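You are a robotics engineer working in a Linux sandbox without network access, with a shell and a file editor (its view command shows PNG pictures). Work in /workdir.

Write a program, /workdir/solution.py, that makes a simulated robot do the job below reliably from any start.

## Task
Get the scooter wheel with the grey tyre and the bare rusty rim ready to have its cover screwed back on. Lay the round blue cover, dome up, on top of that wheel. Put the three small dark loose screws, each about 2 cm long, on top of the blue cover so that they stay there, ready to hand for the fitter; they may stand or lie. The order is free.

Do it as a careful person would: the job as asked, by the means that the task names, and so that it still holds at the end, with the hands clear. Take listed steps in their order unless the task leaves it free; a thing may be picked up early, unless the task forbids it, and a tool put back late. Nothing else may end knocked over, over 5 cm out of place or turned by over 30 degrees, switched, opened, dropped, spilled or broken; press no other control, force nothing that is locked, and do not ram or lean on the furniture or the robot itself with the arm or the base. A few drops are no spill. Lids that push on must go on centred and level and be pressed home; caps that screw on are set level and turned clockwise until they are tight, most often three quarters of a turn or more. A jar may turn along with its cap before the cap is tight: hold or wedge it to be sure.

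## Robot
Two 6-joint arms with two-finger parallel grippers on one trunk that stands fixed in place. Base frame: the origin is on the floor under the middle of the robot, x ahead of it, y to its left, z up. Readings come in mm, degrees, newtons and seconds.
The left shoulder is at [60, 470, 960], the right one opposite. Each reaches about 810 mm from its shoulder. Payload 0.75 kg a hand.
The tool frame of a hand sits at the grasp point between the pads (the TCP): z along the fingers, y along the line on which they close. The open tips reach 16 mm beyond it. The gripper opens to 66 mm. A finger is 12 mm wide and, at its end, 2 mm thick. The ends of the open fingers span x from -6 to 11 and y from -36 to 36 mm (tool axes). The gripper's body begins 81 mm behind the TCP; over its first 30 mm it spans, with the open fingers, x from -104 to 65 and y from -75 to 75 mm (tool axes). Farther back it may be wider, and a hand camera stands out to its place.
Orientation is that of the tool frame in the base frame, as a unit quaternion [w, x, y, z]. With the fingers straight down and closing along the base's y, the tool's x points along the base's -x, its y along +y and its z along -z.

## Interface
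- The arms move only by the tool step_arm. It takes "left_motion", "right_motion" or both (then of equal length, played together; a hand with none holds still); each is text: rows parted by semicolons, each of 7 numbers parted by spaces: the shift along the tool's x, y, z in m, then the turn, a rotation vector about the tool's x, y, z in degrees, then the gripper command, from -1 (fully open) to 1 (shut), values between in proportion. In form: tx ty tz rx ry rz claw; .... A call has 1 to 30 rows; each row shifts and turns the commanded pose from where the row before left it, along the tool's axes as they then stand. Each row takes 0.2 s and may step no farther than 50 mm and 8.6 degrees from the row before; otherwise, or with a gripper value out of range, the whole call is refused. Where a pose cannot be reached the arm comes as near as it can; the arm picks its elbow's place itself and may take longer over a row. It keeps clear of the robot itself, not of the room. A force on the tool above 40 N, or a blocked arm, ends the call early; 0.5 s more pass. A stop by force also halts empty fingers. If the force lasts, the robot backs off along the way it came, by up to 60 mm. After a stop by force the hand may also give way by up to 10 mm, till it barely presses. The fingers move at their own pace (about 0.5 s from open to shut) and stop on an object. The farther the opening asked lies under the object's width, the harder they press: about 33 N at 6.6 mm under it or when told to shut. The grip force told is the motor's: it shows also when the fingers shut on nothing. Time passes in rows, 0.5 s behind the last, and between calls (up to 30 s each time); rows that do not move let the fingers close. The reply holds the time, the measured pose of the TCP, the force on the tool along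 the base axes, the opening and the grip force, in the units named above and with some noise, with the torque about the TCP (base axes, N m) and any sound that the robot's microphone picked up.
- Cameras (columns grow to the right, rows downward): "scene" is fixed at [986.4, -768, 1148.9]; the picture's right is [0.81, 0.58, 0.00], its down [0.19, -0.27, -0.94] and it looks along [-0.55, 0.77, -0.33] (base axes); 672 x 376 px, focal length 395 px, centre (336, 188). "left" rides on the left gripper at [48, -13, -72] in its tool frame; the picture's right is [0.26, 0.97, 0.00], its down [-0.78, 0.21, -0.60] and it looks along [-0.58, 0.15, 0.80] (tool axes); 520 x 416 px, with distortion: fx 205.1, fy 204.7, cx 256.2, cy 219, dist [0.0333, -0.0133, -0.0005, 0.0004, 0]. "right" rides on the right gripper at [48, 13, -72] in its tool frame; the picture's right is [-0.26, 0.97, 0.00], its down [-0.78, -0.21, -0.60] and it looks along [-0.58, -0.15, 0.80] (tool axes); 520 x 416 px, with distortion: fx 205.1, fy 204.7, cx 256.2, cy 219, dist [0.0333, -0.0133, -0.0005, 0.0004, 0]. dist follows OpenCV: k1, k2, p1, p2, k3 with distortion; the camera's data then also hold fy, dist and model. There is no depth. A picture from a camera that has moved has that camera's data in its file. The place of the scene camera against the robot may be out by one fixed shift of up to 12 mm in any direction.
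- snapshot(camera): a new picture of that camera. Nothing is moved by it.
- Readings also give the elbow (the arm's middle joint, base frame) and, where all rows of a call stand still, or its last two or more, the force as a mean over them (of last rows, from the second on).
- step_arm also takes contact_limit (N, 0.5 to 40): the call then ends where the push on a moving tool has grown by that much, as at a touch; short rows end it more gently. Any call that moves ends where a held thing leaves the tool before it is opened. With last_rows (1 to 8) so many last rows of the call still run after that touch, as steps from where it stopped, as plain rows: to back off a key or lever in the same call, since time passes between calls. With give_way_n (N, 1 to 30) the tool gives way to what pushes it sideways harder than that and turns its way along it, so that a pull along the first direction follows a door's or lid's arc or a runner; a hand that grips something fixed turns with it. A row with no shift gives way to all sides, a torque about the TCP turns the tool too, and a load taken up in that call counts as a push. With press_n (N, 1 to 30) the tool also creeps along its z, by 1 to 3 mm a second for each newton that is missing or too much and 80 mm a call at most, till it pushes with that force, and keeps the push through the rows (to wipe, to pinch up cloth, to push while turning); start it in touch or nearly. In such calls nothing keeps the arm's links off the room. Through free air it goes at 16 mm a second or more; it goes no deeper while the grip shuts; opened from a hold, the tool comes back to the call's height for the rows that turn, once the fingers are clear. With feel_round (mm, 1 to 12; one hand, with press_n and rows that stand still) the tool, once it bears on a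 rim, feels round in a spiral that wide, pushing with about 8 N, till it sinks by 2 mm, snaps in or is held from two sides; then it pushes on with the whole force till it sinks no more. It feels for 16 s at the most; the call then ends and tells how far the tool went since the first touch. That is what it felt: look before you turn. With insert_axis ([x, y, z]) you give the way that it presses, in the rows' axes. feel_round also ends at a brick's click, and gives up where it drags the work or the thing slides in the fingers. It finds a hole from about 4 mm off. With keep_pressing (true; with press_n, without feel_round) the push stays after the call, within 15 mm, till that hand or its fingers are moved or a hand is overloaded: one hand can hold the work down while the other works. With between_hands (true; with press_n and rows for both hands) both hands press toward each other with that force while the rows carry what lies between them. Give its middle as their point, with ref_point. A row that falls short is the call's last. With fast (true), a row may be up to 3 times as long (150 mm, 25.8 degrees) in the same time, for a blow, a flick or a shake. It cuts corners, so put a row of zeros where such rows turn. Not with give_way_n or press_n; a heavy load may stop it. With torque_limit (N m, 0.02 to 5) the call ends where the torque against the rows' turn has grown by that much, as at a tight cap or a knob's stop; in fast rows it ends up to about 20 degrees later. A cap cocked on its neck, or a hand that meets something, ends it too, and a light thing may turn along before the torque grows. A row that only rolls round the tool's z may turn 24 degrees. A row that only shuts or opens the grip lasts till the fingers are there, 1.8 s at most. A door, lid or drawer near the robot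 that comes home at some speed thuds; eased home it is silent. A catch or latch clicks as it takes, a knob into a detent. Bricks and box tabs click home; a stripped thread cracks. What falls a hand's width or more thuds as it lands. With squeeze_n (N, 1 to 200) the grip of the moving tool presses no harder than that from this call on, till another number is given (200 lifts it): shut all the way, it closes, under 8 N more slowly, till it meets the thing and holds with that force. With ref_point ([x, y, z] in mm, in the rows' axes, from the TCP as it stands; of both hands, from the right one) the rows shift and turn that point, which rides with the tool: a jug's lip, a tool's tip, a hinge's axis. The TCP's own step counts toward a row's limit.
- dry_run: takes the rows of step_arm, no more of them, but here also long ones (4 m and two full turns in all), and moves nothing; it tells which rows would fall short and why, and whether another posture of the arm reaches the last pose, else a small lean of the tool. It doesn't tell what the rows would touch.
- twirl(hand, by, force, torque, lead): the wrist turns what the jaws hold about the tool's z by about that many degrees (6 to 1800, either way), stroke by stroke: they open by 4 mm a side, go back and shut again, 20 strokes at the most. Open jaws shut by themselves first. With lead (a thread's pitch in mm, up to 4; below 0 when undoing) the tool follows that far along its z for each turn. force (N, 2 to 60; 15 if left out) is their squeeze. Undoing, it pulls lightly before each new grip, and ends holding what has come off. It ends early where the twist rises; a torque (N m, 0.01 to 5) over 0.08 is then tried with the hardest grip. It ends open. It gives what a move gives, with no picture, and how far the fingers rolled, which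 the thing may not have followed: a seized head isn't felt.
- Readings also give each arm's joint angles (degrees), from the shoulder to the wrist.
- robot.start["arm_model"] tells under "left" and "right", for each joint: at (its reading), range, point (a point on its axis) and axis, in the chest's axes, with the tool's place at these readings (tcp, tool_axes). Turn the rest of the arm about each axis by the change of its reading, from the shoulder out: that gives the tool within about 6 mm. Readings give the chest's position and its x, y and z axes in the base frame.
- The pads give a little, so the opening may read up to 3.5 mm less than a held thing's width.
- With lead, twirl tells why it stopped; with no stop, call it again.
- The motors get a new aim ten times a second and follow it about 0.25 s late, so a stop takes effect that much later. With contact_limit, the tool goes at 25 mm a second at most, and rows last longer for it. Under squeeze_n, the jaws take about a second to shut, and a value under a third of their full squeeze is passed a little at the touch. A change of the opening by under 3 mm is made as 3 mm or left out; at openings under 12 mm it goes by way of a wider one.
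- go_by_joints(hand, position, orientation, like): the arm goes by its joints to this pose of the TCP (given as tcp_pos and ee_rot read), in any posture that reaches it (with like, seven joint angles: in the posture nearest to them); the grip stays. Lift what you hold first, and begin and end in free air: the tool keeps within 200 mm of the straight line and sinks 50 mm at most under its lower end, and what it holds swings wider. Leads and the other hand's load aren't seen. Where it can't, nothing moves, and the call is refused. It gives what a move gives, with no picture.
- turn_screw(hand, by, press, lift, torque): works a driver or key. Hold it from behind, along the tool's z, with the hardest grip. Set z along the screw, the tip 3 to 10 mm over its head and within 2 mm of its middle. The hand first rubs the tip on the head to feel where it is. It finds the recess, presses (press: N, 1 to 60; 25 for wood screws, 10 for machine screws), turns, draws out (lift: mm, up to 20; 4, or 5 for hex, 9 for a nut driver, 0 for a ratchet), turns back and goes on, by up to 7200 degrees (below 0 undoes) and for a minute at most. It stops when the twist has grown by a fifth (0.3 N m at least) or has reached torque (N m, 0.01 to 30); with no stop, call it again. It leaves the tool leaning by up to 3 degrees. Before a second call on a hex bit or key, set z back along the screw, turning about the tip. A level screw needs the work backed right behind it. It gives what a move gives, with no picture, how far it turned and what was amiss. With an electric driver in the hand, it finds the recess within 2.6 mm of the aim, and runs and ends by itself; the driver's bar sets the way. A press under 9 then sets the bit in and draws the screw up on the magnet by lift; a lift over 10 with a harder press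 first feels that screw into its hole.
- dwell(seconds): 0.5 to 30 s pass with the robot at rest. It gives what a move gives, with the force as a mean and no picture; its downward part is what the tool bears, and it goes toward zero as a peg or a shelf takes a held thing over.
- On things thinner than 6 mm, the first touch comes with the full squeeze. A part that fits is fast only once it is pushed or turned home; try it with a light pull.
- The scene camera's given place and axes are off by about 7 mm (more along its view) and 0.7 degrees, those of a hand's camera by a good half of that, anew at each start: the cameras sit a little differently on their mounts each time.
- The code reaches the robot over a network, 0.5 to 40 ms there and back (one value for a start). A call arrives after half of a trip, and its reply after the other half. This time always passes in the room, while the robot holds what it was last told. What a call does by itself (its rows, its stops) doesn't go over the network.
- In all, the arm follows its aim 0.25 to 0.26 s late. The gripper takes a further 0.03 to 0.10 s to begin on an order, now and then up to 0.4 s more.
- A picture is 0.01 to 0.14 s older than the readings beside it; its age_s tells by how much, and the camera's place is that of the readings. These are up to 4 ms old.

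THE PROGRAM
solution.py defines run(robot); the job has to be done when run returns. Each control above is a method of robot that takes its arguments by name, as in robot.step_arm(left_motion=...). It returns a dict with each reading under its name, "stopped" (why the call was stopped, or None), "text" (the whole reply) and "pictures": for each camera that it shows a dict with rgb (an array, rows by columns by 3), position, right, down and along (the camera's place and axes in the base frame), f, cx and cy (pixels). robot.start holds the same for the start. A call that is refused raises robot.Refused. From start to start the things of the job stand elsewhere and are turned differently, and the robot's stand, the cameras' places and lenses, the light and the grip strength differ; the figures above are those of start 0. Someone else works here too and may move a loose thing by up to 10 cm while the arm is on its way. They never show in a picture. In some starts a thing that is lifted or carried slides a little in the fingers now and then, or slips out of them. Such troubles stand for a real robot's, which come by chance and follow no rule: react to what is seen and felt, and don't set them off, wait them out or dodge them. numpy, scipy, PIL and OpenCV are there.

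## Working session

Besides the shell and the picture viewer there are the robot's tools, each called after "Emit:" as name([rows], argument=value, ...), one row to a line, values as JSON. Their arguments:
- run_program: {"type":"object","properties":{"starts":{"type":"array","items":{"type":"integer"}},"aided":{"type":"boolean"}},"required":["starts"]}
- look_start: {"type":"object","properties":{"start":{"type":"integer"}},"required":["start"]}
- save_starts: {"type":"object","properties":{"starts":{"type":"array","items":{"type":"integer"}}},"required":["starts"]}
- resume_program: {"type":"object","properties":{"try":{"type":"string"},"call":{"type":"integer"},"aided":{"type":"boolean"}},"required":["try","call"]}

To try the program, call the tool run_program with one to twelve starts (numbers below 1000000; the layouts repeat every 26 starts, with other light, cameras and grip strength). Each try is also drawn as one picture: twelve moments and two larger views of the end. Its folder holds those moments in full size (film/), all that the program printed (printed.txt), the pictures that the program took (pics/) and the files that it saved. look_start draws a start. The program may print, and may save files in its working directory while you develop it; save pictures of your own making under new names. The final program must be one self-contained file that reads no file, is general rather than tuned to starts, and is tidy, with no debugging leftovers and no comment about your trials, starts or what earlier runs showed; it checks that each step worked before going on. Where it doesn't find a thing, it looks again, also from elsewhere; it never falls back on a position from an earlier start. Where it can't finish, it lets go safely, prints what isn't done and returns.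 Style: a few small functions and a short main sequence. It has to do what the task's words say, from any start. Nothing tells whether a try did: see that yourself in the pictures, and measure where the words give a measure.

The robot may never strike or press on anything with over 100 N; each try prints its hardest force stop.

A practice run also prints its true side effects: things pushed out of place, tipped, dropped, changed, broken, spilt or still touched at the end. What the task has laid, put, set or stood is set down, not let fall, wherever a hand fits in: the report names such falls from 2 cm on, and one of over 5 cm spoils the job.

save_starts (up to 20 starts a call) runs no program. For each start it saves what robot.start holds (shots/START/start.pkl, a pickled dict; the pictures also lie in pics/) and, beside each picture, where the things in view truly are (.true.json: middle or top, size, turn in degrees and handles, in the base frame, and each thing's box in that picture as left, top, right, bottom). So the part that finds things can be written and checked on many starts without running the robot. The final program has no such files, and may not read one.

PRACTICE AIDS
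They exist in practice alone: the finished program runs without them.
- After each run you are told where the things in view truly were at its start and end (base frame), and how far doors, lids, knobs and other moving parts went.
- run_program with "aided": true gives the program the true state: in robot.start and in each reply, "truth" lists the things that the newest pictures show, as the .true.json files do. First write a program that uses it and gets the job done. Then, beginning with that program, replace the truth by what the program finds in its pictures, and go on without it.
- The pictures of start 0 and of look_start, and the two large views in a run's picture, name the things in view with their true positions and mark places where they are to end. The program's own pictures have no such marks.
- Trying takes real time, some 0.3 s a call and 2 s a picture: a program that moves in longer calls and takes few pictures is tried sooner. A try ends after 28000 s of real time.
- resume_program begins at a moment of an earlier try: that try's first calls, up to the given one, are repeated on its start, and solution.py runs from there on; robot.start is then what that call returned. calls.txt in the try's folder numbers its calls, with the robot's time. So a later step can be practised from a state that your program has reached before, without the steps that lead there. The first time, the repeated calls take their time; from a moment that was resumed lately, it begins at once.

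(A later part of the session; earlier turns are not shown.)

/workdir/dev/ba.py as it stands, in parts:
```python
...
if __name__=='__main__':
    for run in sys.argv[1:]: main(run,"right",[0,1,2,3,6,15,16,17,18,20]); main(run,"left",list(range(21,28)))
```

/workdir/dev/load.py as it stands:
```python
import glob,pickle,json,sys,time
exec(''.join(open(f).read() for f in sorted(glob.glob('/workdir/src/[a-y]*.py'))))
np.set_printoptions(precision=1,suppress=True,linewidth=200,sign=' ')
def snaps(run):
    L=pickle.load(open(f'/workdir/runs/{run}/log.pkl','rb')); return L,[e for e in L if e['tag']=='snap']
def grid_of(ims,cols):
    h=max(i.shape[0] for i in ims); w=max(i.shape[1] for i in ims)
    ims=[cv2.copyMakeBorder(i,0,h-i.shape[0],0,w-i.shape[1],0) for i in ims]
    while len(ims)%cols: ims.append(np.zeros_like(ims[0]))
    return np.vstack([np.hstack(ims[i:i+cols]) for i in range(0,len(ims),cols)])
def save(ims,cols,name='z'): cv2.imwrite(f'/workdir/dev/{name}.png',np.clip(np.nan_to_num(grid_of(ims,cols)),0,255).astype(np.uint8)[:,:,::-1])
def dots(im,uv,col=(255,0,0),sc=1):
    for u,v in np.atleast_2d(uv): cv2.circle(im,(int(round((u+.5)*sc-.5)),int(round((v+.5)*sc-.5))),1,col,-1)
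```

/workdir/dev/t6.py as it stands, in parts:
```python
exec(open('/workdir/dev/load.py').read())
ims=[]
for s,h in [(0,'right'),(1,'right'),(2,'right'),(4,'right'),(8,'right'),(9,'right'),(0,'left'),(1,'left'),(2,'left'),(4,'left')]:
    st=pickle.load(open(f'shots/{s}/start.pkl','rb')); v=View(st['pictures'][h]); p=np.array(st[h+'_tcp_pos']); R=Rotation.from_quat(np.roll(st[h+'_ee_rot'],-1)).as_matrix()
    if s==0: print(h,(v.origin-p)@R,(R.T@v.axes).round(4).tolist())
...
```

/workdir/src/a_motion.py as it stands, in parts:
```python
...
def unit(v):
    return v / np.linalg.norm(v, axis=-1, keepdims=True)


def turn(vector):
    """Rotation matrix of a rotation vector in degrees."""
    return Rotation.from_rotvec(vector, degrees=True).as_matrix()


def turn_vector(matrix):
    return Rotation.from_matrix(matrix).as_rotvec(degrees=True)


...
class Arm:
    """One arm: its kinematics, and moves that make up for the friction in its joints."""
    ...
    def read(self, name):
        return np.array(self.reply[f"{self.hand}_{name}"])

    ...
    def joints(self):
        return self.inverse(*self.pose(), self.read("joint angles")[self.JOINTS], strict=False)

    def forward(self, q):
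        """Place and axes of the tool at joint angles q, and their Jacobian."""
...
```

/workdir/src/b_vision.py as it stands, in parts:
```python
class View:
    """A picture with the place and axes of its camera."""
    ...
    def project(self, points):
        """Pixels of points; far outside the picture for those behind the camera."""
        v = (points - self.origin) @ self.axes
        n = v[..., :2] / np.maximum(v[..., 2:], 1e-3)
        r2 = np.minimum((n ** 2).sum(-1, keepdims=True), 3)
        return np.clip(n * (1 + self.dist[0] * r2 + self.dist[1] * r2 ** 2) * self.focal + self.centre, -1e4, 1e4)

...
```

View /workdir/dev/z.png

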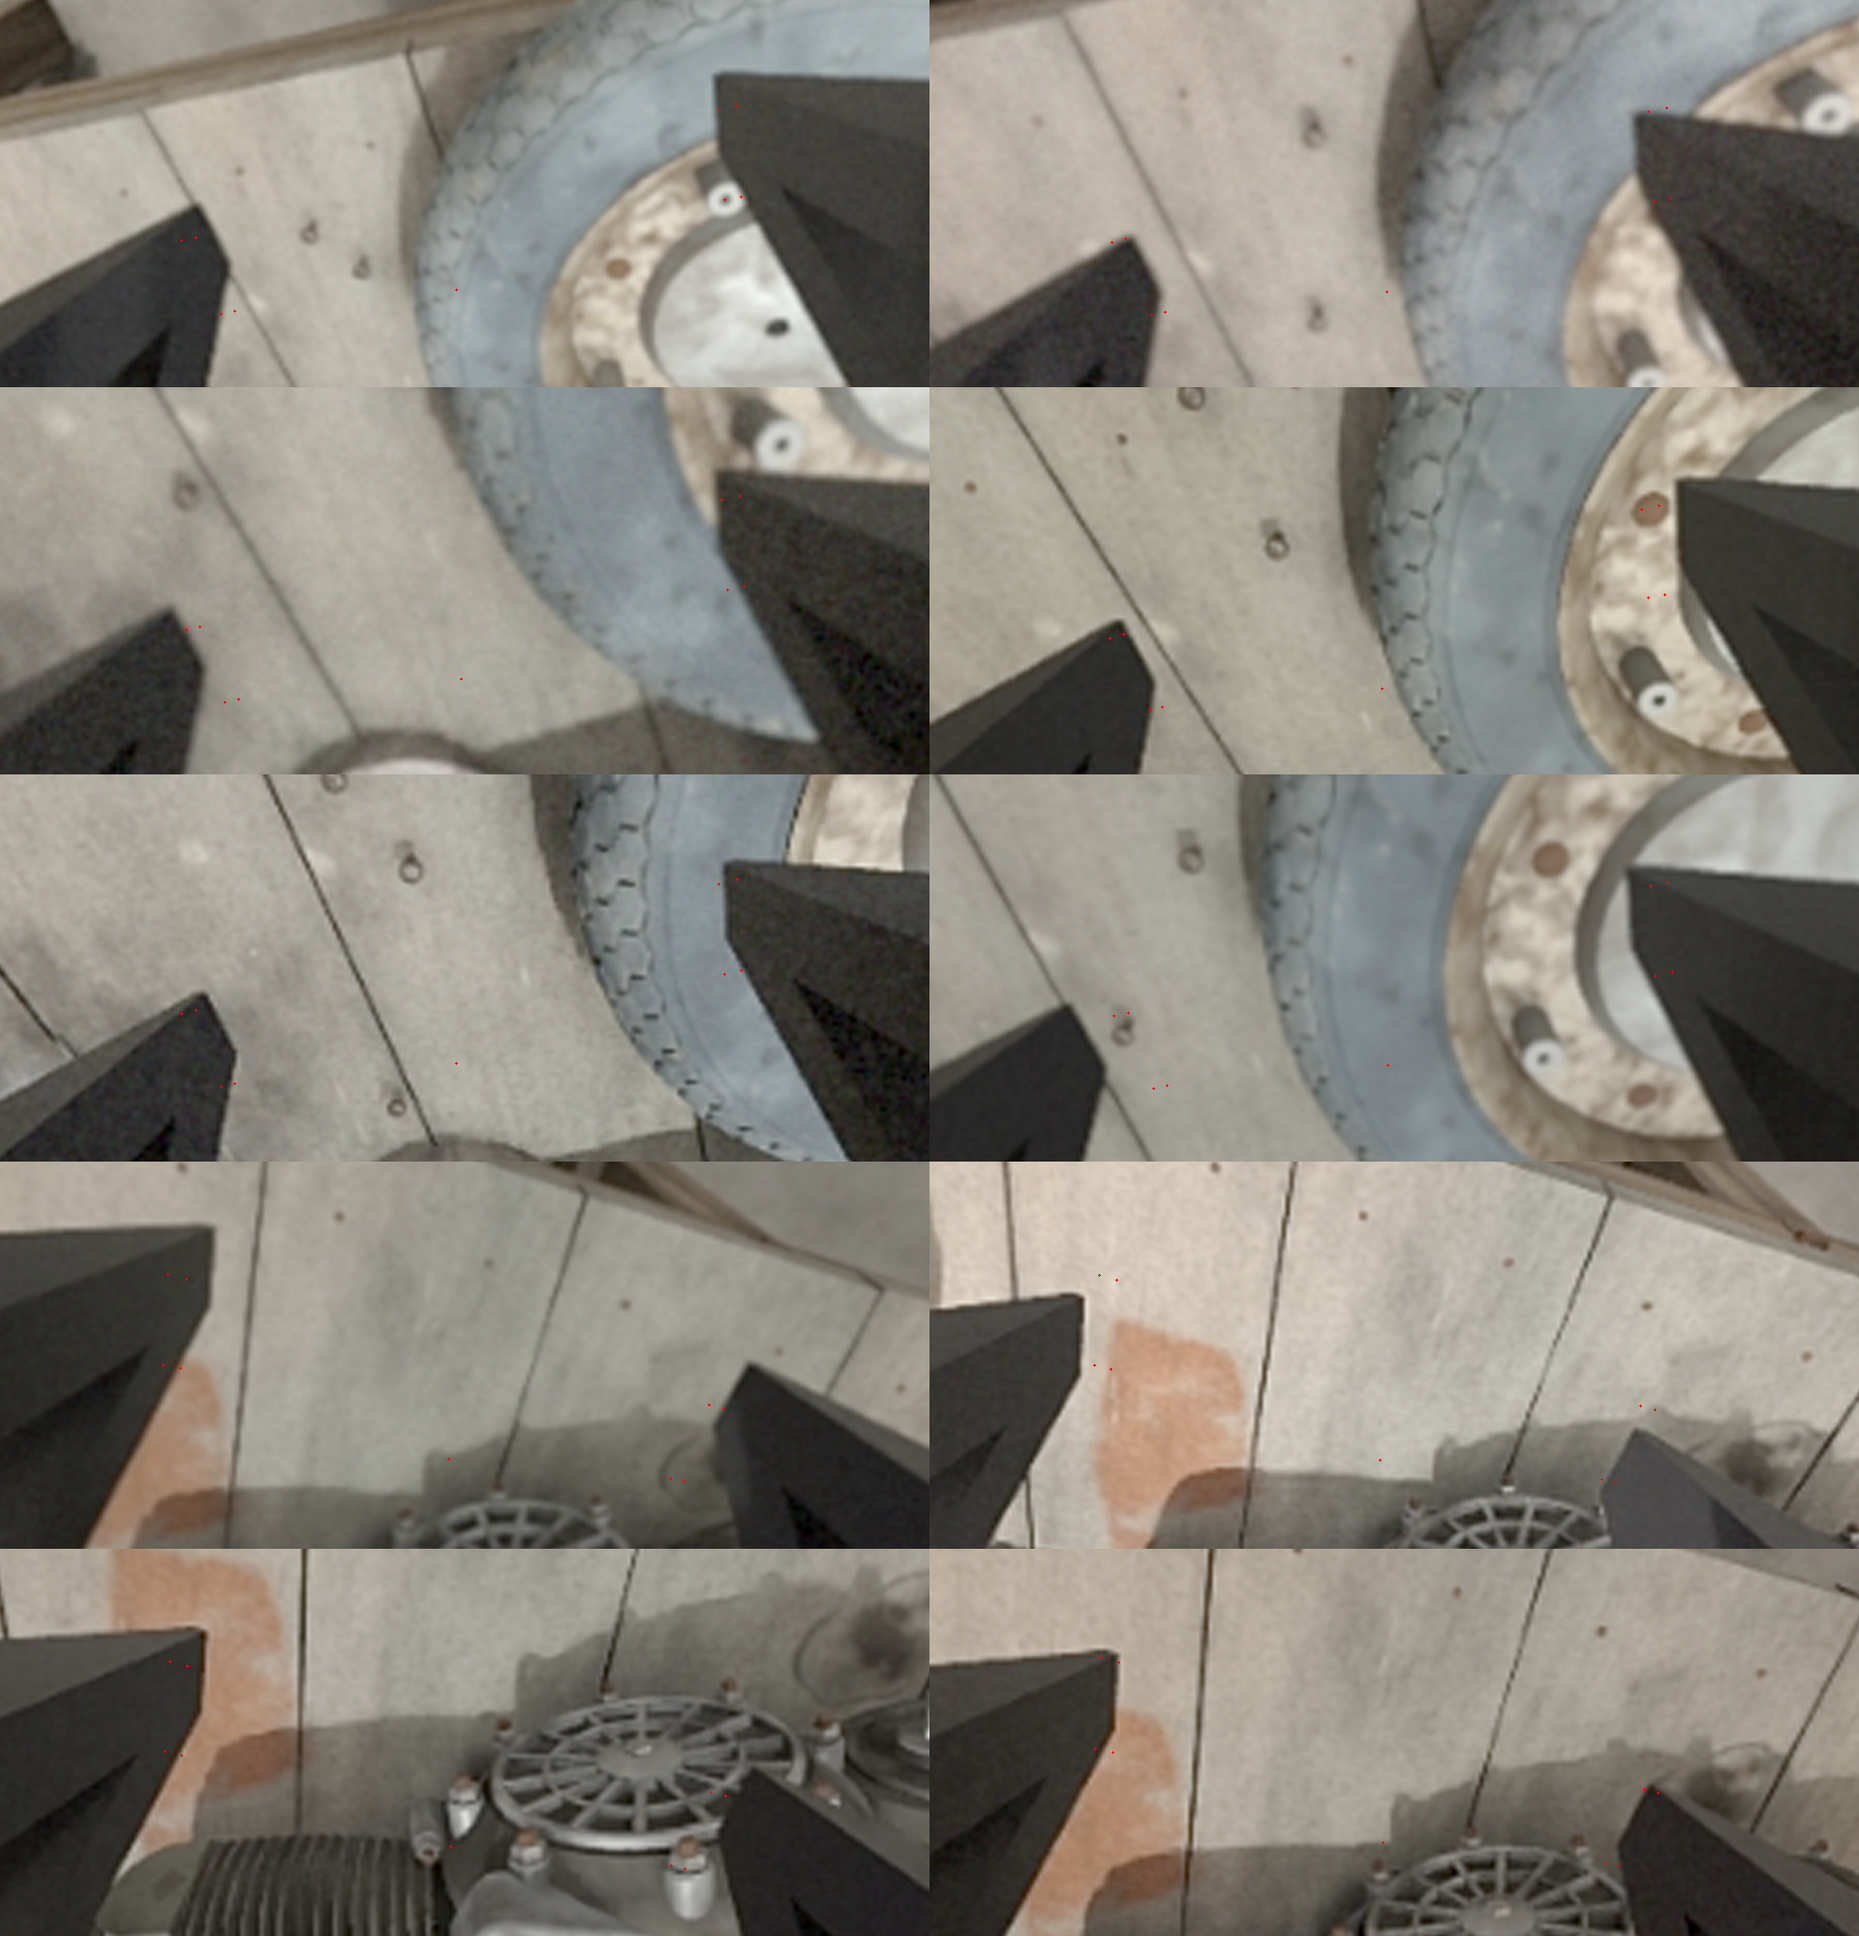

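```bash
cd /workdir; cat > dev/t7.py <<'E'
exec(open('/workdir/dev/load.py').read())
from scipy.optimize import minimize
def edges(sh,gap=65.9):
    w1,w2,ux,uy,lx,th=sh; P=[];N=[]
    for s in (-1,1):
        a=np.array([w1,s*gap/2,16]); b=np.array([-w2,s*gap/2,16]); a2=a+[0,s*th,0]
        for p,q in ((a2+18*np.array([ux,s*uy,-1]),a2),(a,b),(b,b+18*np.array([-lx,0,-1]))):
            t=np.linspace(.12,.88,10)[:,None]; P.append(p+t*(q-p)); N.append(np.tile(-s*(q-p),(10,1)))
    return np.vstack(P),np.vstack(N)
def score(v,g,p,R,sh,t,d=1.2):
    P,N=edges(sh); P=p+(P-np.array(t)[...,None,:])@R.T; uv=v.project(P); al=unit(v.project(P+.01*N@R.T)-uv); out=al[...,::-1]*[1,-1]
    f=lambda x: map_coordinates(g,np.moveaxis(x[...,::-1],-1,0),order=1)
    return np.tanh(1.0*(f(uv+d*out)-f(uv-d*out))).mean(-1)
from scipy.ndimage import map_coordinates
D=[]
for s in range(40):
    st=pickle.load(open(f'shots/{s}/start.pkl','rb'))
    for h in ('right','left'):
        v=View(st['pictures'][h]); p=np.array(st[h+'_tcp_pos']); R=Rotation.from_quat(np.roll(st[h+'_ee_rot'],-1)).as_matrix()
        D.append([v,cv2.GaussianBlur(np.sqrt(v.rgb.mean(2))/4,(0,0),1),p,R])
sh=np.array([5,5,.25,.5,.25,1.])
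G=np.stack(np.meshgrid(*[np.arange(-10,10.1,1.25)]*3),-1).reshape(-1,3)
T=[G[score(*d,sh,G,3).argmax()] for d in D]
for it in range(4):
    T=[minimize(lambda t:-score(*d,sh,t),t,method='Nelder-Mead',options=dict(initial_simplex=t+np.vstack([np.zeros(3),np.eye(3)]),xatol=.03)).x for d,t in zip(D,T)]
    sc=np.array([score(*d,sh,t) for d,t in zip(D,T)]); ok=sc>np.median(sc)*.7
    sh=minimize(lambda x:-np.mean([score(*d,x,t) for d,t,o in list(zip(D,T,ok))[::2] if o]),sh,method='Powell',options=dict(maxfev=250)).x
    print(sh.round(3).tolist(),np.median(sc),ok.sum(),np.mean(np.array(T)[ok],0),np.std(np.array(T)[ok],0),np.abs(np.array(T)[ok]).max(0))
print(np.sort(sc).round(2).tolist())
ims=[]
for i in list(np.argsort(sc)[:4])+[0,1,2,3]:
    v,g,p,R=D[i]; im=cv2.resize((255*(v.rgb/255)**.6).astype(np.uint8),None,fx=3,fy=3,interpolation=cv2.INTER_CUBIC)
    dots(im,v.project(p+(edges(sh)[0]-T[i])@R.T),sc=3); ims.append(im[135*3:245*3,130*3:390*3])
save(ims,2)
E
time python3 dev/t7.py
```

```text
[4.859, 4.856, 0.194, 0.493, 0.175, 2.581] 0.6676427 76 [-3.7  0.1  1.4] [ 3.5  2.1  4.2] [ 11.4   4.5  10.5]
[4.878, 4.659, 0.19, 0.478, 0.173, 2.675] 0.7254891 76 [-3.6  0.1  0.9] [ 3.5  2.1  4.3] [ 11.4   4.4  11.2]
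[4.877, 4.601, 0.19, 0.471, 0.172, 2.646] 0.7273021 77 [-3.5  0.1  0.7] [ 3.5  2.1  4.2] [ 11.3   4.4  11.3]
[4.874, 4.59, 0.191, 0.468, 0.172, 2.634] 0.72744673 77 [-3.5  0.1  0.7] [ 3.5  2.1  4.2] [ 11.3   4.4  11.3]
[0.4399999976158142, 0.44999998807907104, 0.46000000834465027, 0.5099999904632568, 0.5099999904632568, 0.5299999713897705, 0.5400000214576721, 0.550000011920929, 0.5600000023841858, 0.5600000023841858, 0.5600000023841858, 0.5600000023841858, 0.5600000023841858, 0.5799999833106995, 0.5799999833106995, 0.5899999737739563, 0.5899999737739563, 0.6000000238418579, 0.6100000143051147, 0.6100000143051147, 0.6200000047683716, 0.6299999952316284, 0.6399999856948853, 0.6499999761581421, 0.6600000262260437, 0.6600000262260437, 0.6600000262260437, 0.6800000071525574, 0.6899999976158142, 0.6899999976158142, 0.6899999976158142, 0.699999988079071, 0.699999988079071, 0.699999988079071, 0.7099999785423279, 0.7099999785423279, 0.7099999785423279, 0.7200000286102295, 0.7200000286102295, 0.7200000286102295, 0.7300000190734863, 0.7300000190734863, 0.7300000190734863, 0.7400000095367432, 0.7400000095367432, 0.7400000095367432, 0.7400000095367432, 0.7400000095367432, 0.75, 0.75, 0.75, 0.75, 0.75, 0.75, 0.7599999904632568, 0.7599999904632568, 0.7599999904632568, 0.7599999904632568, 0.7599999904632568, 0.7599999904632568, 0.7599999904632568, 0.7599999904632568, 0.7599999904632568, 0.7699999809265137, 0.7699999809265137, 0.7699999809265137, 0.7699999809265137, 0.7799999713897705, 0.7900000214576721, 0.7900000214576721, 0.7900000214576721, 0.800000011920929, 0.800000011920929, 0.800000011920929, 0.800000011920929, 0.8100000023841858, 0.8100000023841858, 0.8399999737739563, 0.8399999737739563, 0.8500000238418579]
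real	0m14.279s
user	0m13.653s
sys	0m0.772s
```

View /workdir/dev/z.png

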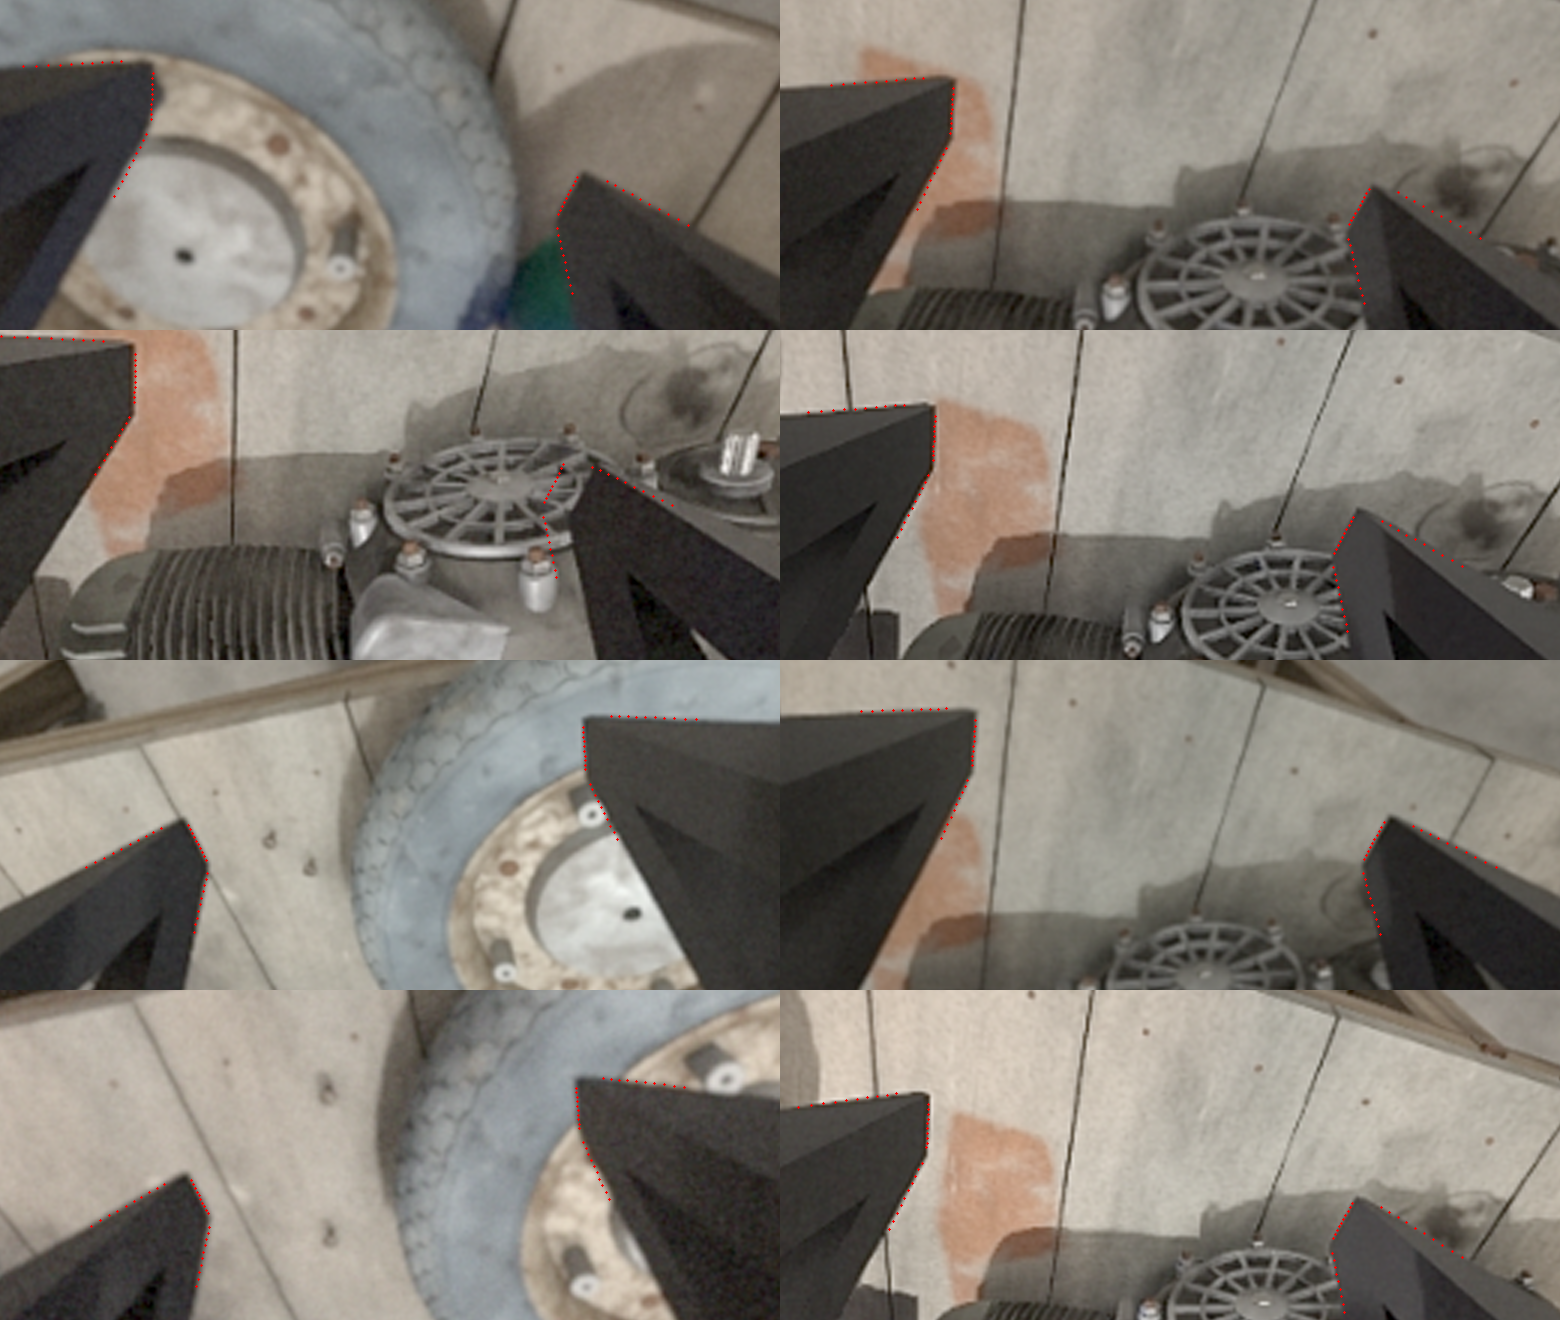

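```bash
cd /workdir; sed -i 's/main(run,"right",\[0,1,2,3,6,15,16,17,18,20\]); main(run,"left",list(range(21,28)))/main(run,"right",list(range(17))+[20])/' dev/ba.py; python3 dev/ba.py 004_start0 004_start3 004_start5 >/dev/null
cat > dev/t8.py <<'E'
exec(open('/workdir/dev/load.py').read())
class Fake: pass
for run in ('004_start0','004_start3','004_start5'):
    L,S=snaps(run); f=Fake(); f.start=L[0]['r']; A=Arm(f,'right'); D=pickle.load(open(f'dev/ba_{run}_right.pkl','rb'))
    obs=[]
    for i,d in D.items():
        A.reply=S[i]['r']; v=View(S[i]['pic']); q=A.joints(); p,R,_=A.forward(q); obs.append((q,(v.origin-p)@R,R,v.origin+d[:3],turn(d[3:])@R))
    def res(x,use,reg=1):
        x=x*use; o=[]
        for q,c,R,C,RT in obs:
            p,R2,Jm=A.forward(q+x[:6]); sag=Jm[2]*[0,x[12],x[13],0,x[14],0]/10; p,R2,_=A.forward(q+x[:6]+sag); R2=R2@turn(x[9:12])
            o+= [p+R2@(c+x[6:9])-C, 3*turn_vector(R2@RT.T)]
        return np.concatenate(o+[x*.1*reg])
    for name,use in (('tool',[0]*6+[1]*6+[0]*3),('wrist',[0,0,0,1,1,1,1,1,1,0,0,0,0,0,0]),('joints',[1]*9+[0]*6),('j+mount',[1]*12+[0]*3),('all',[1]*15)):
        r=least_squares(res,np.zeros(15),args=(np.array(use),)); e=r.fun[:-15].reshape(-1,6)
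        print(run,name,r.x,'rms',np.sqrt((e[:,:3]**2).mean(0)),(np.sqrt((e[:,3:]**2).mean(0))/3).round(2).tolist())
E
python3 dev/t8.py
```

```text
004_start0 tool [ 0.  -3.1 -3.6 -1.1 -5.6 -1.2  1.9  0.7 -1.5  0.6  0.9 -3.4  0.   0.   0. ] rms [ 1.   1.4  1.5] [0.6, 0.19, 0.65]
004_start0 wrist [ 0.   8.9 19.1 -1.5  0.9 -2.3 -1.3  3.1 -1.6  0.   0.   0.   0.   0.   0. ] rms [ 1.1  1.1  1.5] [0.23, 0.05, 0.13]
004_start0 joints [ 0.6 -0.5  0.4 -1.6  1.  -1.7 -2.5 -0.7  0.7  0.   0.   0.   0.   0.   0. ] rms [ 1.2  1.   1.1] [0.12, 0.04, 0.04]
004_start0 j+mount [ 0.5 -0.5  0.4 -1.7  0.3 -0.8  0.   0.3  0.8 -0.2  0.7 -0.8  0.   0.   0. ] rms [ 1.2  1.   1.1] [0.1, 0.04, 0.03]
004_start0 all [ 0.5  1.2 -1.4 -1.8  0.3 -0.8  0.2  0.2 -0.6 -0.2  0.5 -0.8  1.8 -3.1 -0.5] rms [ 0.6  0.8  0.5] [0.08, 0.16, 0.03]
004_start3 tool [  0.   28.5   5.8   2.3   9.8 -36.   -0.2  -0.8  -7.7  -0.1  -0.3  -1.4   0.    0.    0. ] rms [ 1.   2.2  0.6] [0.58, 0.31, 0.55]
004_start3 wrist [  0.   -1.1 -24.7   1.   -0.3  -2.1   0.8  -2.1  -7.6   0.    0.    0.    0.    0.    0. ] rms [ 0.8  1.9  0.6] [0.46, 0.2, 0.3]
004_start3 joints [-1.1 -0.2  0.2  1.3 -0.3 -3.3 -0.1  5.7 -7.   0.   0.   0.   0.   0.   0. ] rms [ 0.8  1.8  0.6] [0.23, 0.13, 0.13]
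004_start3 j+mount [-0.7 -0.2  0.2  1.7 -1.4 -1.6  3.8  1.7 -7.1  0.6  1.1 -1.6  0.   0.   0. ] rms [ 0.7  1.6  0.6] [0.08, 0.11, 0.16]
004_start3 all [-0.7 -0.3  0.3  1.7 -1.4 -1.6  3.8  1.7 -7.2  0.6  1.1 -1.6 -0.1  0.2  0.6] rms [ 0.6  1.5  0.6] [0.09, 0.12, 0.16]
004_start5 tool [ 0.   7.  -5.8  1.5 20.5  8.   3.7  1.5 -1.2  0.   1.3 -3.9  0.   0.   0. ] rms [ 1.   1.2  1.1] [0.23, 0.12, 0.34]
004_start5 wrist [ 0.  10.9 16.7 -0.4  1.3 -3.6 -0.8  1.8 -1.3  0.   0.   0.   0.   0.   0. ] rms [ 1.   1.2  1.1] [0.14, 0.13, 0.23]
004_start5 joints [ 0.4  0.5 -0.6 -0.5  1.4 -3.2  1.3 -1.  -2.8  0.   0.   0.   0.   0.   0. ] rms [ 0.7  1.2  1.1] [0.07, 0.12, 0.17]
004_start5 j+mount [ 0.3  0.5 -0.6 -0.7 -0.2 -1.6  6.8  1.  -2.7 -0.3  1.6 -1.6  0.   0.   0. ] rms [ 0.7  1.2  1.1] [0.08, 0.11, 0.08]
004_start5 all [ 0.3  1.5 -1.6 -0.7 -0.2 -1.6  6.8  0.9 -3.4 -0.3  1.5 -1.6  1.1 -2.   0.2] rms [ 0.7  1.1  0.8] [0.09, 0.1, 0.08]
```

```bash
cd /workdir; ls -la . src dev runs; cat src/a_motion.py; cat src/b_vision.py
```

```text
.:
total 44
drwxr-xr-x  8 agent agent 4096 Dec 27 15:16 .
drwxr-xr-x 22 root  root  4096 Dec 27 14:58 ..
drwxr-xr-x  2 agent agent 4096 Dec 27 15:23 dev
drwxr-xr-x  2 agent agent 4096 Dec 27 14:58 pics
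drwxr-xr-x  8 agent agent 4096 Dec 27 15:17 runs
drwxr-xr-x 42 agent agent 4096 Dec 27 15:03 shots
-rw-r--r--  1 agent agent 8971 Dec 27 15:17 solution.py
drwxr-xr-x  2 agent agent 4096 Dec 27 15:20 src
drwxr-xr-x  3 agent agent 4096 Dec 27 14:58 start0

dev:
total 15776
drwxr-xr-x 2 agent agent    4096 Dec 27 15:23 .
drwxr-xr-x 8 agent agent    4096 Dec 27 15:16 ..
-rw-r--r-- 1 agent agent    4246 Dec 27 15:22 ba.py
-rw-r--r-- 1 agent agent     682 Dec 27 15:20 ba_004_start0_left.pkl
-rw-r--r-- 1 agent agent    1562 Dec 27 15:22 ba_004_start0_right.pkl
-rw-r--r-- 1 agent agent     682 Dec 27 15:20 ba_004_start3_left.pkl
-rw-r--r-- 1 agent agent    1562 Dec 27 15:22 ba_004_start3_right.pkl
-rw-r--r-- 1 agent agent     682 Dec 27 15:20 ba_004_start5_left.pkl
-rw-r--r-- 1 agent agent    1562 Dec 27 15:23 ba_004_start5_right.pkl
-rw-r--r-- 1 agent agent    1584 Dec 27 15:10 e1.py
-rw-r--r-- 1 agent agent    1265 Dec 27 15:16 e2.py
-rw-r--r-- 1 agent agent     811 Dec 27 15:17 e3.py
-rw-r--r-- 1 agent agent    1671 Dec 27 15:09 kin.py
-rw-r--r-- 1 agent agent    2435 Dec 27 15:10 lib.py
-rw-r--r-- 1 agent agent     905 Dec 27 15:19 load.py
-rw-r--r-- 1 agent agent     680 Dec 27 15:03 ls.py
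-rw-r--r-- 1 agent agent 3893953 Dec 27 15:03 scene0.png
-rw-r--r-- 1 agent agent 3825382 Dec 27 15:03 scene1.png
-rw-r--r-- 1 agent agent 3905202 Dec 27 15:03 scene2.png
-rw-r--r-- 1 agent agent    1250 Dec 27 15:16 spy.py
-rw-r--r-- 1 agent agent    1137 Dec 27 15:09 t1.py
-rw-r--r-- 1 agent agent     654 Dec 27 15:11 t2.py
-rw-r--r-- 1 agent agent     893 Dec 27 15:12 t3.py
-rw-r--r-- 1 agent agent     534 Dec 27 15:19 t4.py
-rw-r--r-- 1 agent agent    1196 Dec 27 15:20 t5.py
-rw-r--r-- 1 agent agent     704 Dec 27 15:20 t6.py
-rw-r--r-- 1 agent agent    2130 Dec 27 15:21 t7.py
-rw-r--r-- 1 agent agent    1090 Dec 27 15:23 t8.py
-rw-r--r-- 1 agent agent    1733 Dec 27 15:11 view.py
-rw-r--r-- 1 agent agent 2253465 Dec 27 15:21 z.png
-rw-r--r-- 1 agent agent 2158304 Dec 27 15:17 z1.png

runs:
total 32
drwxr-xr-x 8 agent agent 4096 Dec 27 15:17 .
drwxr-xr-x 8 agent agent 4096 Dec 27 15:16 ..
drwxr-xr-x 4 agent agent 4096 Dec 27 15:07 003_start0
drwxr-xr-x 4 agent agent 4096 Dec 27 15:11 004_start0
drwxr-xr-x 4 agent agent 4096 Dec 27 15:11 004_start3
drwxr-xr-x 4 agent agent 4096 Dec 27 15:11 004_start5
drwxr-xr-x 4 agent agent 4096 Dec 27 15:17 005_start7
drwxr-xr-x 4 agent agent 4096 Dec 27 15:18 006_start7

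src:
total 24
drwxr-xr-x 2 agent agent 4096 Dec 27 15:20 .
drwxr-xr-x 8 agent agent 4096 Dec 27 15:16 ..
-rw-r--r-- 1 agent agent 6965 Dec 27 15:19 a_motion.py
-rw-r--r-- 1 agent agent 5188 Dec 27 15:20 b_vision.py
from dataclasses import dataclass, replace

import cv2
import numpy as np
from scipy.optimize import least_squares
from scipy.spatial.transform import Rotation

UP = np.array([0.0, 0.0, 1.0])


class Trouble(Exception):
    """A step could not be done."""


def unit(v):
    return v / np.linalg.norm(v, axis=-1, keepdims=True)


def turn(vector):
    """Rotation matrix of a rotation vector in degrees."""
    return Rotation.from_rotvec(vector, degrees=True).as_matrix()


def turn_vector(matrix):
    return Rotation.from_matrix(matrix).as_rotvec(degrees=True)


def heading(yaw):
    return np.array([np.cos(np.radians(yaw)), np.sin(np.radians(yaw)), 0.0])


def yaw_of(v):
    return np.degrees(np.arctan2(v[1], v[0]))


def attitude(yaw, lean=0.0, roll=0.0):
    """Tool axes with the fingers leaning from straight down toward the heading yaw."""
    return turn([0, 0, yaw]) @ turn([0, -lean, 0]) @ np.diag([-1.0, 1.0, -1.0]) @ turn([0, 0, roll])


class Arm:
    """One arm: its kinematics, and moves that make up for the friction in its joints."""

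    JOINTS = [0, 1, 3, 4, 5, 6]
    # Degrees by which each joint stands beyond its command when it rises and when it falls.
    LAG = np.array([[-0.12, 0.3, 0.0, -0.1, -0.15, -0.1], [0.14, 2.2, 0.6, 0.1, 0.3, 0.1]])

    def __init__(self, robot, hand):
        self.robot, self.hand, self.reply = robot, hand, robot.start
        model, chest = robot.start["arm_model"][hand], np.array(robot.start["chest position"])
        self.rest, self.limits, points, axes = (np.array(model[k])[self.JOINTS] for k in ("at", "range", "point", "axis"))
        self.points, self.axes, self.shoulder = points + chest, unit(axes), points[1] + chest
        self.tool = np.array(model["tcp"]) + chest, Rotation.from_matrix(np.transpose(model["tool_axes"])).as_matrix()
        self.lag, self.opening = self.LAG.copy(), 66.0
        self.command = self.forward(self.rest - self.LAG.mean(0))[:2]

    def read(self, name):
        return np.array(self.reply[f"{self.hand}_{name}"])

    def pose(self):
        return self.read("tcp_pos"), Rotation.from_quat(np.roll(self.read("ee_rot"), -1)).as_matrix()

    def joints(self):
        return self.inverse(*self.pose(), self.read("joint angles")[self.JOINTS], strict=False)

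    def forward(self, q):
        """Place and axes of the tool at joint angles q, and their Jacobian."""
        R, t, axes, points = np.eye(3), np.zeros(3), [], []
        for axis, point, Q in zip(self.axes, self.points, turn(self.axes * (q - self.rest)[:, None])):
            axes.append(R @ axis)
            points.append(R @ point + t)
            t, R = t + R @ (point - Q @ point), R @ Q
        p = R @ self.tool[0] + t
        return p, R @ self.tool[1], np.vstack([np.radians(np.cross(axes, p - points)).T, np.transpose(axes)])

    def inverse(self, p, R, seed, strict=True):
        """Joint angles near seed for a pose; if strict, None where it is out of reach."""
        q = np.array(seed, float)
        for _ in range(60):
            here, axes, jacobian = self.forward(q)
            miss = np.r_[p - here, turn_vector(R @ axes.T)]
            if np.abs(miss[:3]).max() < 0.02 and np.abs(miss[3:]).max() < 0.1:
                return q
            step = np.linalg.solve(jacobian.T @ jacobian + 0.003 * np.eye(6), jacobian.T @ miss)
            q = np.clip(q + step * min(1, 15 / (np.abs(step).max() + 1e-9)), self.limits[:, 0] + 3, self.limits[:, 1] - 3)
        return None if strict else q

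    def send(self, poses, **options):
        """Command the poses, one a row."""
        for first in range(0, len(poses), 30):
            rows = []
            for p, R in poses[first:first + 30]:
                was, axes = self.command
                row = [*(axes.T @ (p - was) / 1000), *turn_vector(axes.T @ R), 1 - self.opening / 33]
                rows.append(" ".join(f"{v:.6f}" for v in row))
                self.command = p, R
            self.reply = self.robot.step_arm(**{self.hand + "_motion": ";".join(rows)}, **options)
            if self.reply["stopped"]:
                self.command = self.pose()
                return False
        return True

    def follow(self, poses, learn=True, **options):
        """Lead the tool through closely spaced poses, each joint commanded ahead by its lag."""
        q = turned = self.joints()
        lag = q - self.inverse(*self.command, q, strict=False)
        side, commands = np.full(6, -1), []
        for p, R in poses:
            goal = self.inverse(p, R, q)
            if goal is None:
                raise Trouble(f"the {self.hand} hand cannot reach {p.round()}")
            moving = np.abs(goal - turned) > 0.06
            side, turned = np.where(moving, goal < turned, side), np.where(moving, goal, turned)
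            lag = np.where(side >= 0, self.lag[side, range(6)], lag)
            q = goal
            commands.append(self.forward(q - lag)[:2])
        if not self.send(commands + commands[-1:], **options):
            return False
        now = self.joints()
        for j in np.flatnonzero((side >= 0) & learn):
            nominal = self.LAG[side[j], j]
            self.lag[side[j], j] = np.clip(lag[j] + 0.6 * (now[j] - q[j]), nominal - 1.5, nominal + 1.5)
        return True

    def move(self, p, R=None, pace=20.0, **options):
        """Straight move, by at most pace mm a row."""
        here, axes = self.pose()
        swing = np.zeros(3) if R is None else turn_vector(axes.T @ R)
        count = int(np.ceil(max(np.linalg.norm(p - here) / pace, np.linalg.norm(swing) / min(4, pace / 3), 1)))
        shares = np.arange(1, count + 1) / count
        shares = np.r_[shares[:-1], 1 - 0.4 / count, 1 - 0.1 / count, 1] if count > 1 else shares
        return self.follow([(here + s * (p - here), axes @ turn(s * swing)) for s in shares], **options)

    def settle(self, p, R, within=1.0, pace=20.0):
        """Move, and correct until the tool is within that many mm."""
        for _ in range(8):
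            self.move(p, R, pace)
            if np.linalg.norm(self.pose()[0] - p) < within:
                break

    def jump(self, p, R, seed):
        """Go through free air by the joints, into the posture nearest to seed."""
        q = self.inverse(p, R, seed)
        if q is None:
            raise Trouble(f"the {self.hand} hand cannot reach {p.round()}")
        self.command = self.forward(q - self.LAG.mean(0))[:2]
        quaternion = np.roll(Rotation.from_matrix(self.command[1]).as_quat(), 1)
        self.reply = self.robot.go_by_joints(hand=self.hand, position=self.command[0].tolist(),
                                             orientation=quaternion.tolist(), like=np.insert(q, 2, 0).tolist())

    def grip(self, opening, rows=4, **options):
        """Set the fingers to an opening in mm; returns the opening that they come to."""
        self.opening = opening
        self.send([self.command] * rows, **options)
        return float(self.read("finger_gap"))


class View:
    """A picture with the place and axes of its camera."""

    def __init__(self, picture):
        self.rgb = picture["rgb"].astype(np.float32)
        self.origin = np.array(picture["position"], float)
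        self.axes = Rotation.from_matrix(np.transpose([picture[k] for k in ("right", "down", "along")])).as_matrix()
        self.focal = np.array([picture["f"], picture.get("fy", picture["f"])])
        self.centre = np.array([picture["cx"], picture["cy"]])
        self.dist = np.array(picture.get("dist", np.zeros(5)), float)

    def project(self, points):
        """Pixels of points; far outside the picture for those behind the camera."""
        v = (points - self.origin) @ self.axes
        n = v[..., :2] / np.maximum(v[..., 2:], 1e-3)
        r2 = np.minimum((n ** 2).sum(-1, keepdims=True), 3)
        return np.clip(n * (1 + self.dist[0] * r2 + self.dist[1] * r2 ** 2) * self.focal + self.centre, -1e4, 1e4)

    def rays(self, pixels):
        bent = n = (pixels - self.centre) / self.focal
        for _ in range(5):
            r2 = (n ** 2).sum(-1, keepdims=True)
            n = bent / (1 + self.dist[0] * r2 + self.dist[1] * r2 ** 2)
        return unit(np.concatenate([n, np.ones_like(r2)], -1) @ self.axes.T)


def sample(image, pixels):
    """Values of an image at a grid of pixels; NaN outside it."""
    return cv2.remap(image, pixels.astype(np.float32), None, cv2.INTER_LINEAR, borderValue=(np.nan,) * 3)


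def level_grid(middle, half, pitch):
    """Level square of points round a middle."""
    steps = np.arange(-round(half / pitch), round(half / pitch) + 1) * pitch
    return middle + np.stack([*np.meshgrid(steps, steps), np.zeros((len(steps),) * 2)], -1)


def blueness(rgb):
    return np.clip((rgb[..., 2] - rgb[..., 0]) / 150, 0, 1)


def rustiness(rgb):
    return np.clip(4 * (rgb[..., 0] - rgb[..., 2]) / (rgb[..., 0] + rgb[..., 2] + 40), -1, 1)


@dataclass
class Disc:
    """A round thing, seen by its outline: shade is greater inside the outline than outside."""

    radius: float
    shade: object
    centre: np.ndarray = None
    normal: np.ndarray = None
    support: float = 0.0

    def outline(self, count=120):
        a = unit(np.cross([0, 1, 0], self.normal))
        angles = np.linspace(0, 2 * np.pi, count, endpoint=False)[:, None]
        return self.centre + self.radius * (np.cos(angles) * a + np.sin(angles) * np.cross(self.normal, a))

    def tilt(self):
        return np.degrees(np.arccos(self.normal[2]))


def search_disc(view, disc, middle=np.array([550.0, 0.0, 0.0]), half=750):
    """The level place where a picture is most like the disc."""
    shade, best = disc.shade(view.rgb), (-np.inf, None)
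    r = np.linalg.norm(level_grid(0, disc.radius + 36, 6), axis=-1) - disc.radius
    inside, outside = (r < -4) & (r > -30), (r > 4) & (r < 36)
    kernel = inside / inside.sum() - outside / outside.sum()
    for z in range(720, 960, 12):
        grid = level_grid(middle * [1, 1, 0] + z * UP, half, 6)
        score = cv2.filter2D(np.nan_to_num(sample(shade, view.project(grid))), -1, kernel)
        best = max(best, (score.max(), grid.reshape(-1, 3)[score.argmax()]), key=lambda b: b[0])
    return replace(disc, centre=best[1], normal=UP)


def trace_outline(view, disc, reach):
    """Where the shade falls off within reach mm of the disc's outline: numbers of its points, pixels and normals."""
    points = disc.outline()
    pixels = view.project(points)
    along = unit(np.roll(pixels, -1, 0) - np.roll(pixels, 1, 0) + 1e-9)
    out = along[:, ::-1] * [1, -1] * np.sign((view.origin - disc.centre) @ disc.normal) * -1
    half = np.clip(reach * view.focal[0] / np.linalg.norm(points - view.origin, axis=1), 2.5, 40)[:, None]
    steps = np.arange(-42, 42.1, 0.5)
    profile = sample(disc.shade(view.rgb), pixels[:, None] + steps[:, None] * out[:, None])
    fall = np.nan_to_num(np.roll(profile, 3, 1) - np.roll(profile, -3, 1)) * (np.abs(steps) <= half)
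    weight = np.maximum(fall - 0.6 * fall.max(1, keepdims=True), 0) * (np.abs(steps - steps[fall.argmax(1), None]) < 2.6)
    good = np.flatnonzero(fall.max(1) > 0.22)
    shift = (weight[good] @ steps / weight[good].sum(1))[:, None]
    return good, pixels[good] + shift * out[good], out[good]


def outline_misses(view, disc, trace):
    numbers, pixels, normals = trace
    return ((view.project(disc.outline()[numbers]) - pixels) * normals).sum(1)


def fit_disc(view, disc, reach=25.0, play=5.0):
    """Fit a disc to a picture, starting reach mm and play degrees off at most."""
    def shifted(x):
        return replace(disc, centre=disc.centre + x[:3], normal=turn([x[3], x[4], 0]) @ disc.normal)

    x = np.zeros(5)
    for share in (1, 0.6, 0.3, 0.15, 0.1):
        trace = trace_outline(view, shifted(x), reach * share)
        x = least_squares(lambda x: np.r_[outline_misses(view, shifted(x), trace), x[:3] / (2 * reach), x[3:] / play],
                          x, loss="cauchy", f_scale=max(0.5, 3 * share)).x
    misses = outline_misses(view, shifted(x), trace)
    return replace(shifted(x), support=np.sum(np.abs(misses) < 1.0) / len(disc.outline()))


COVER = Disc(133.5, blueness)
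RIM = Disc(138.0, rustiness)
```

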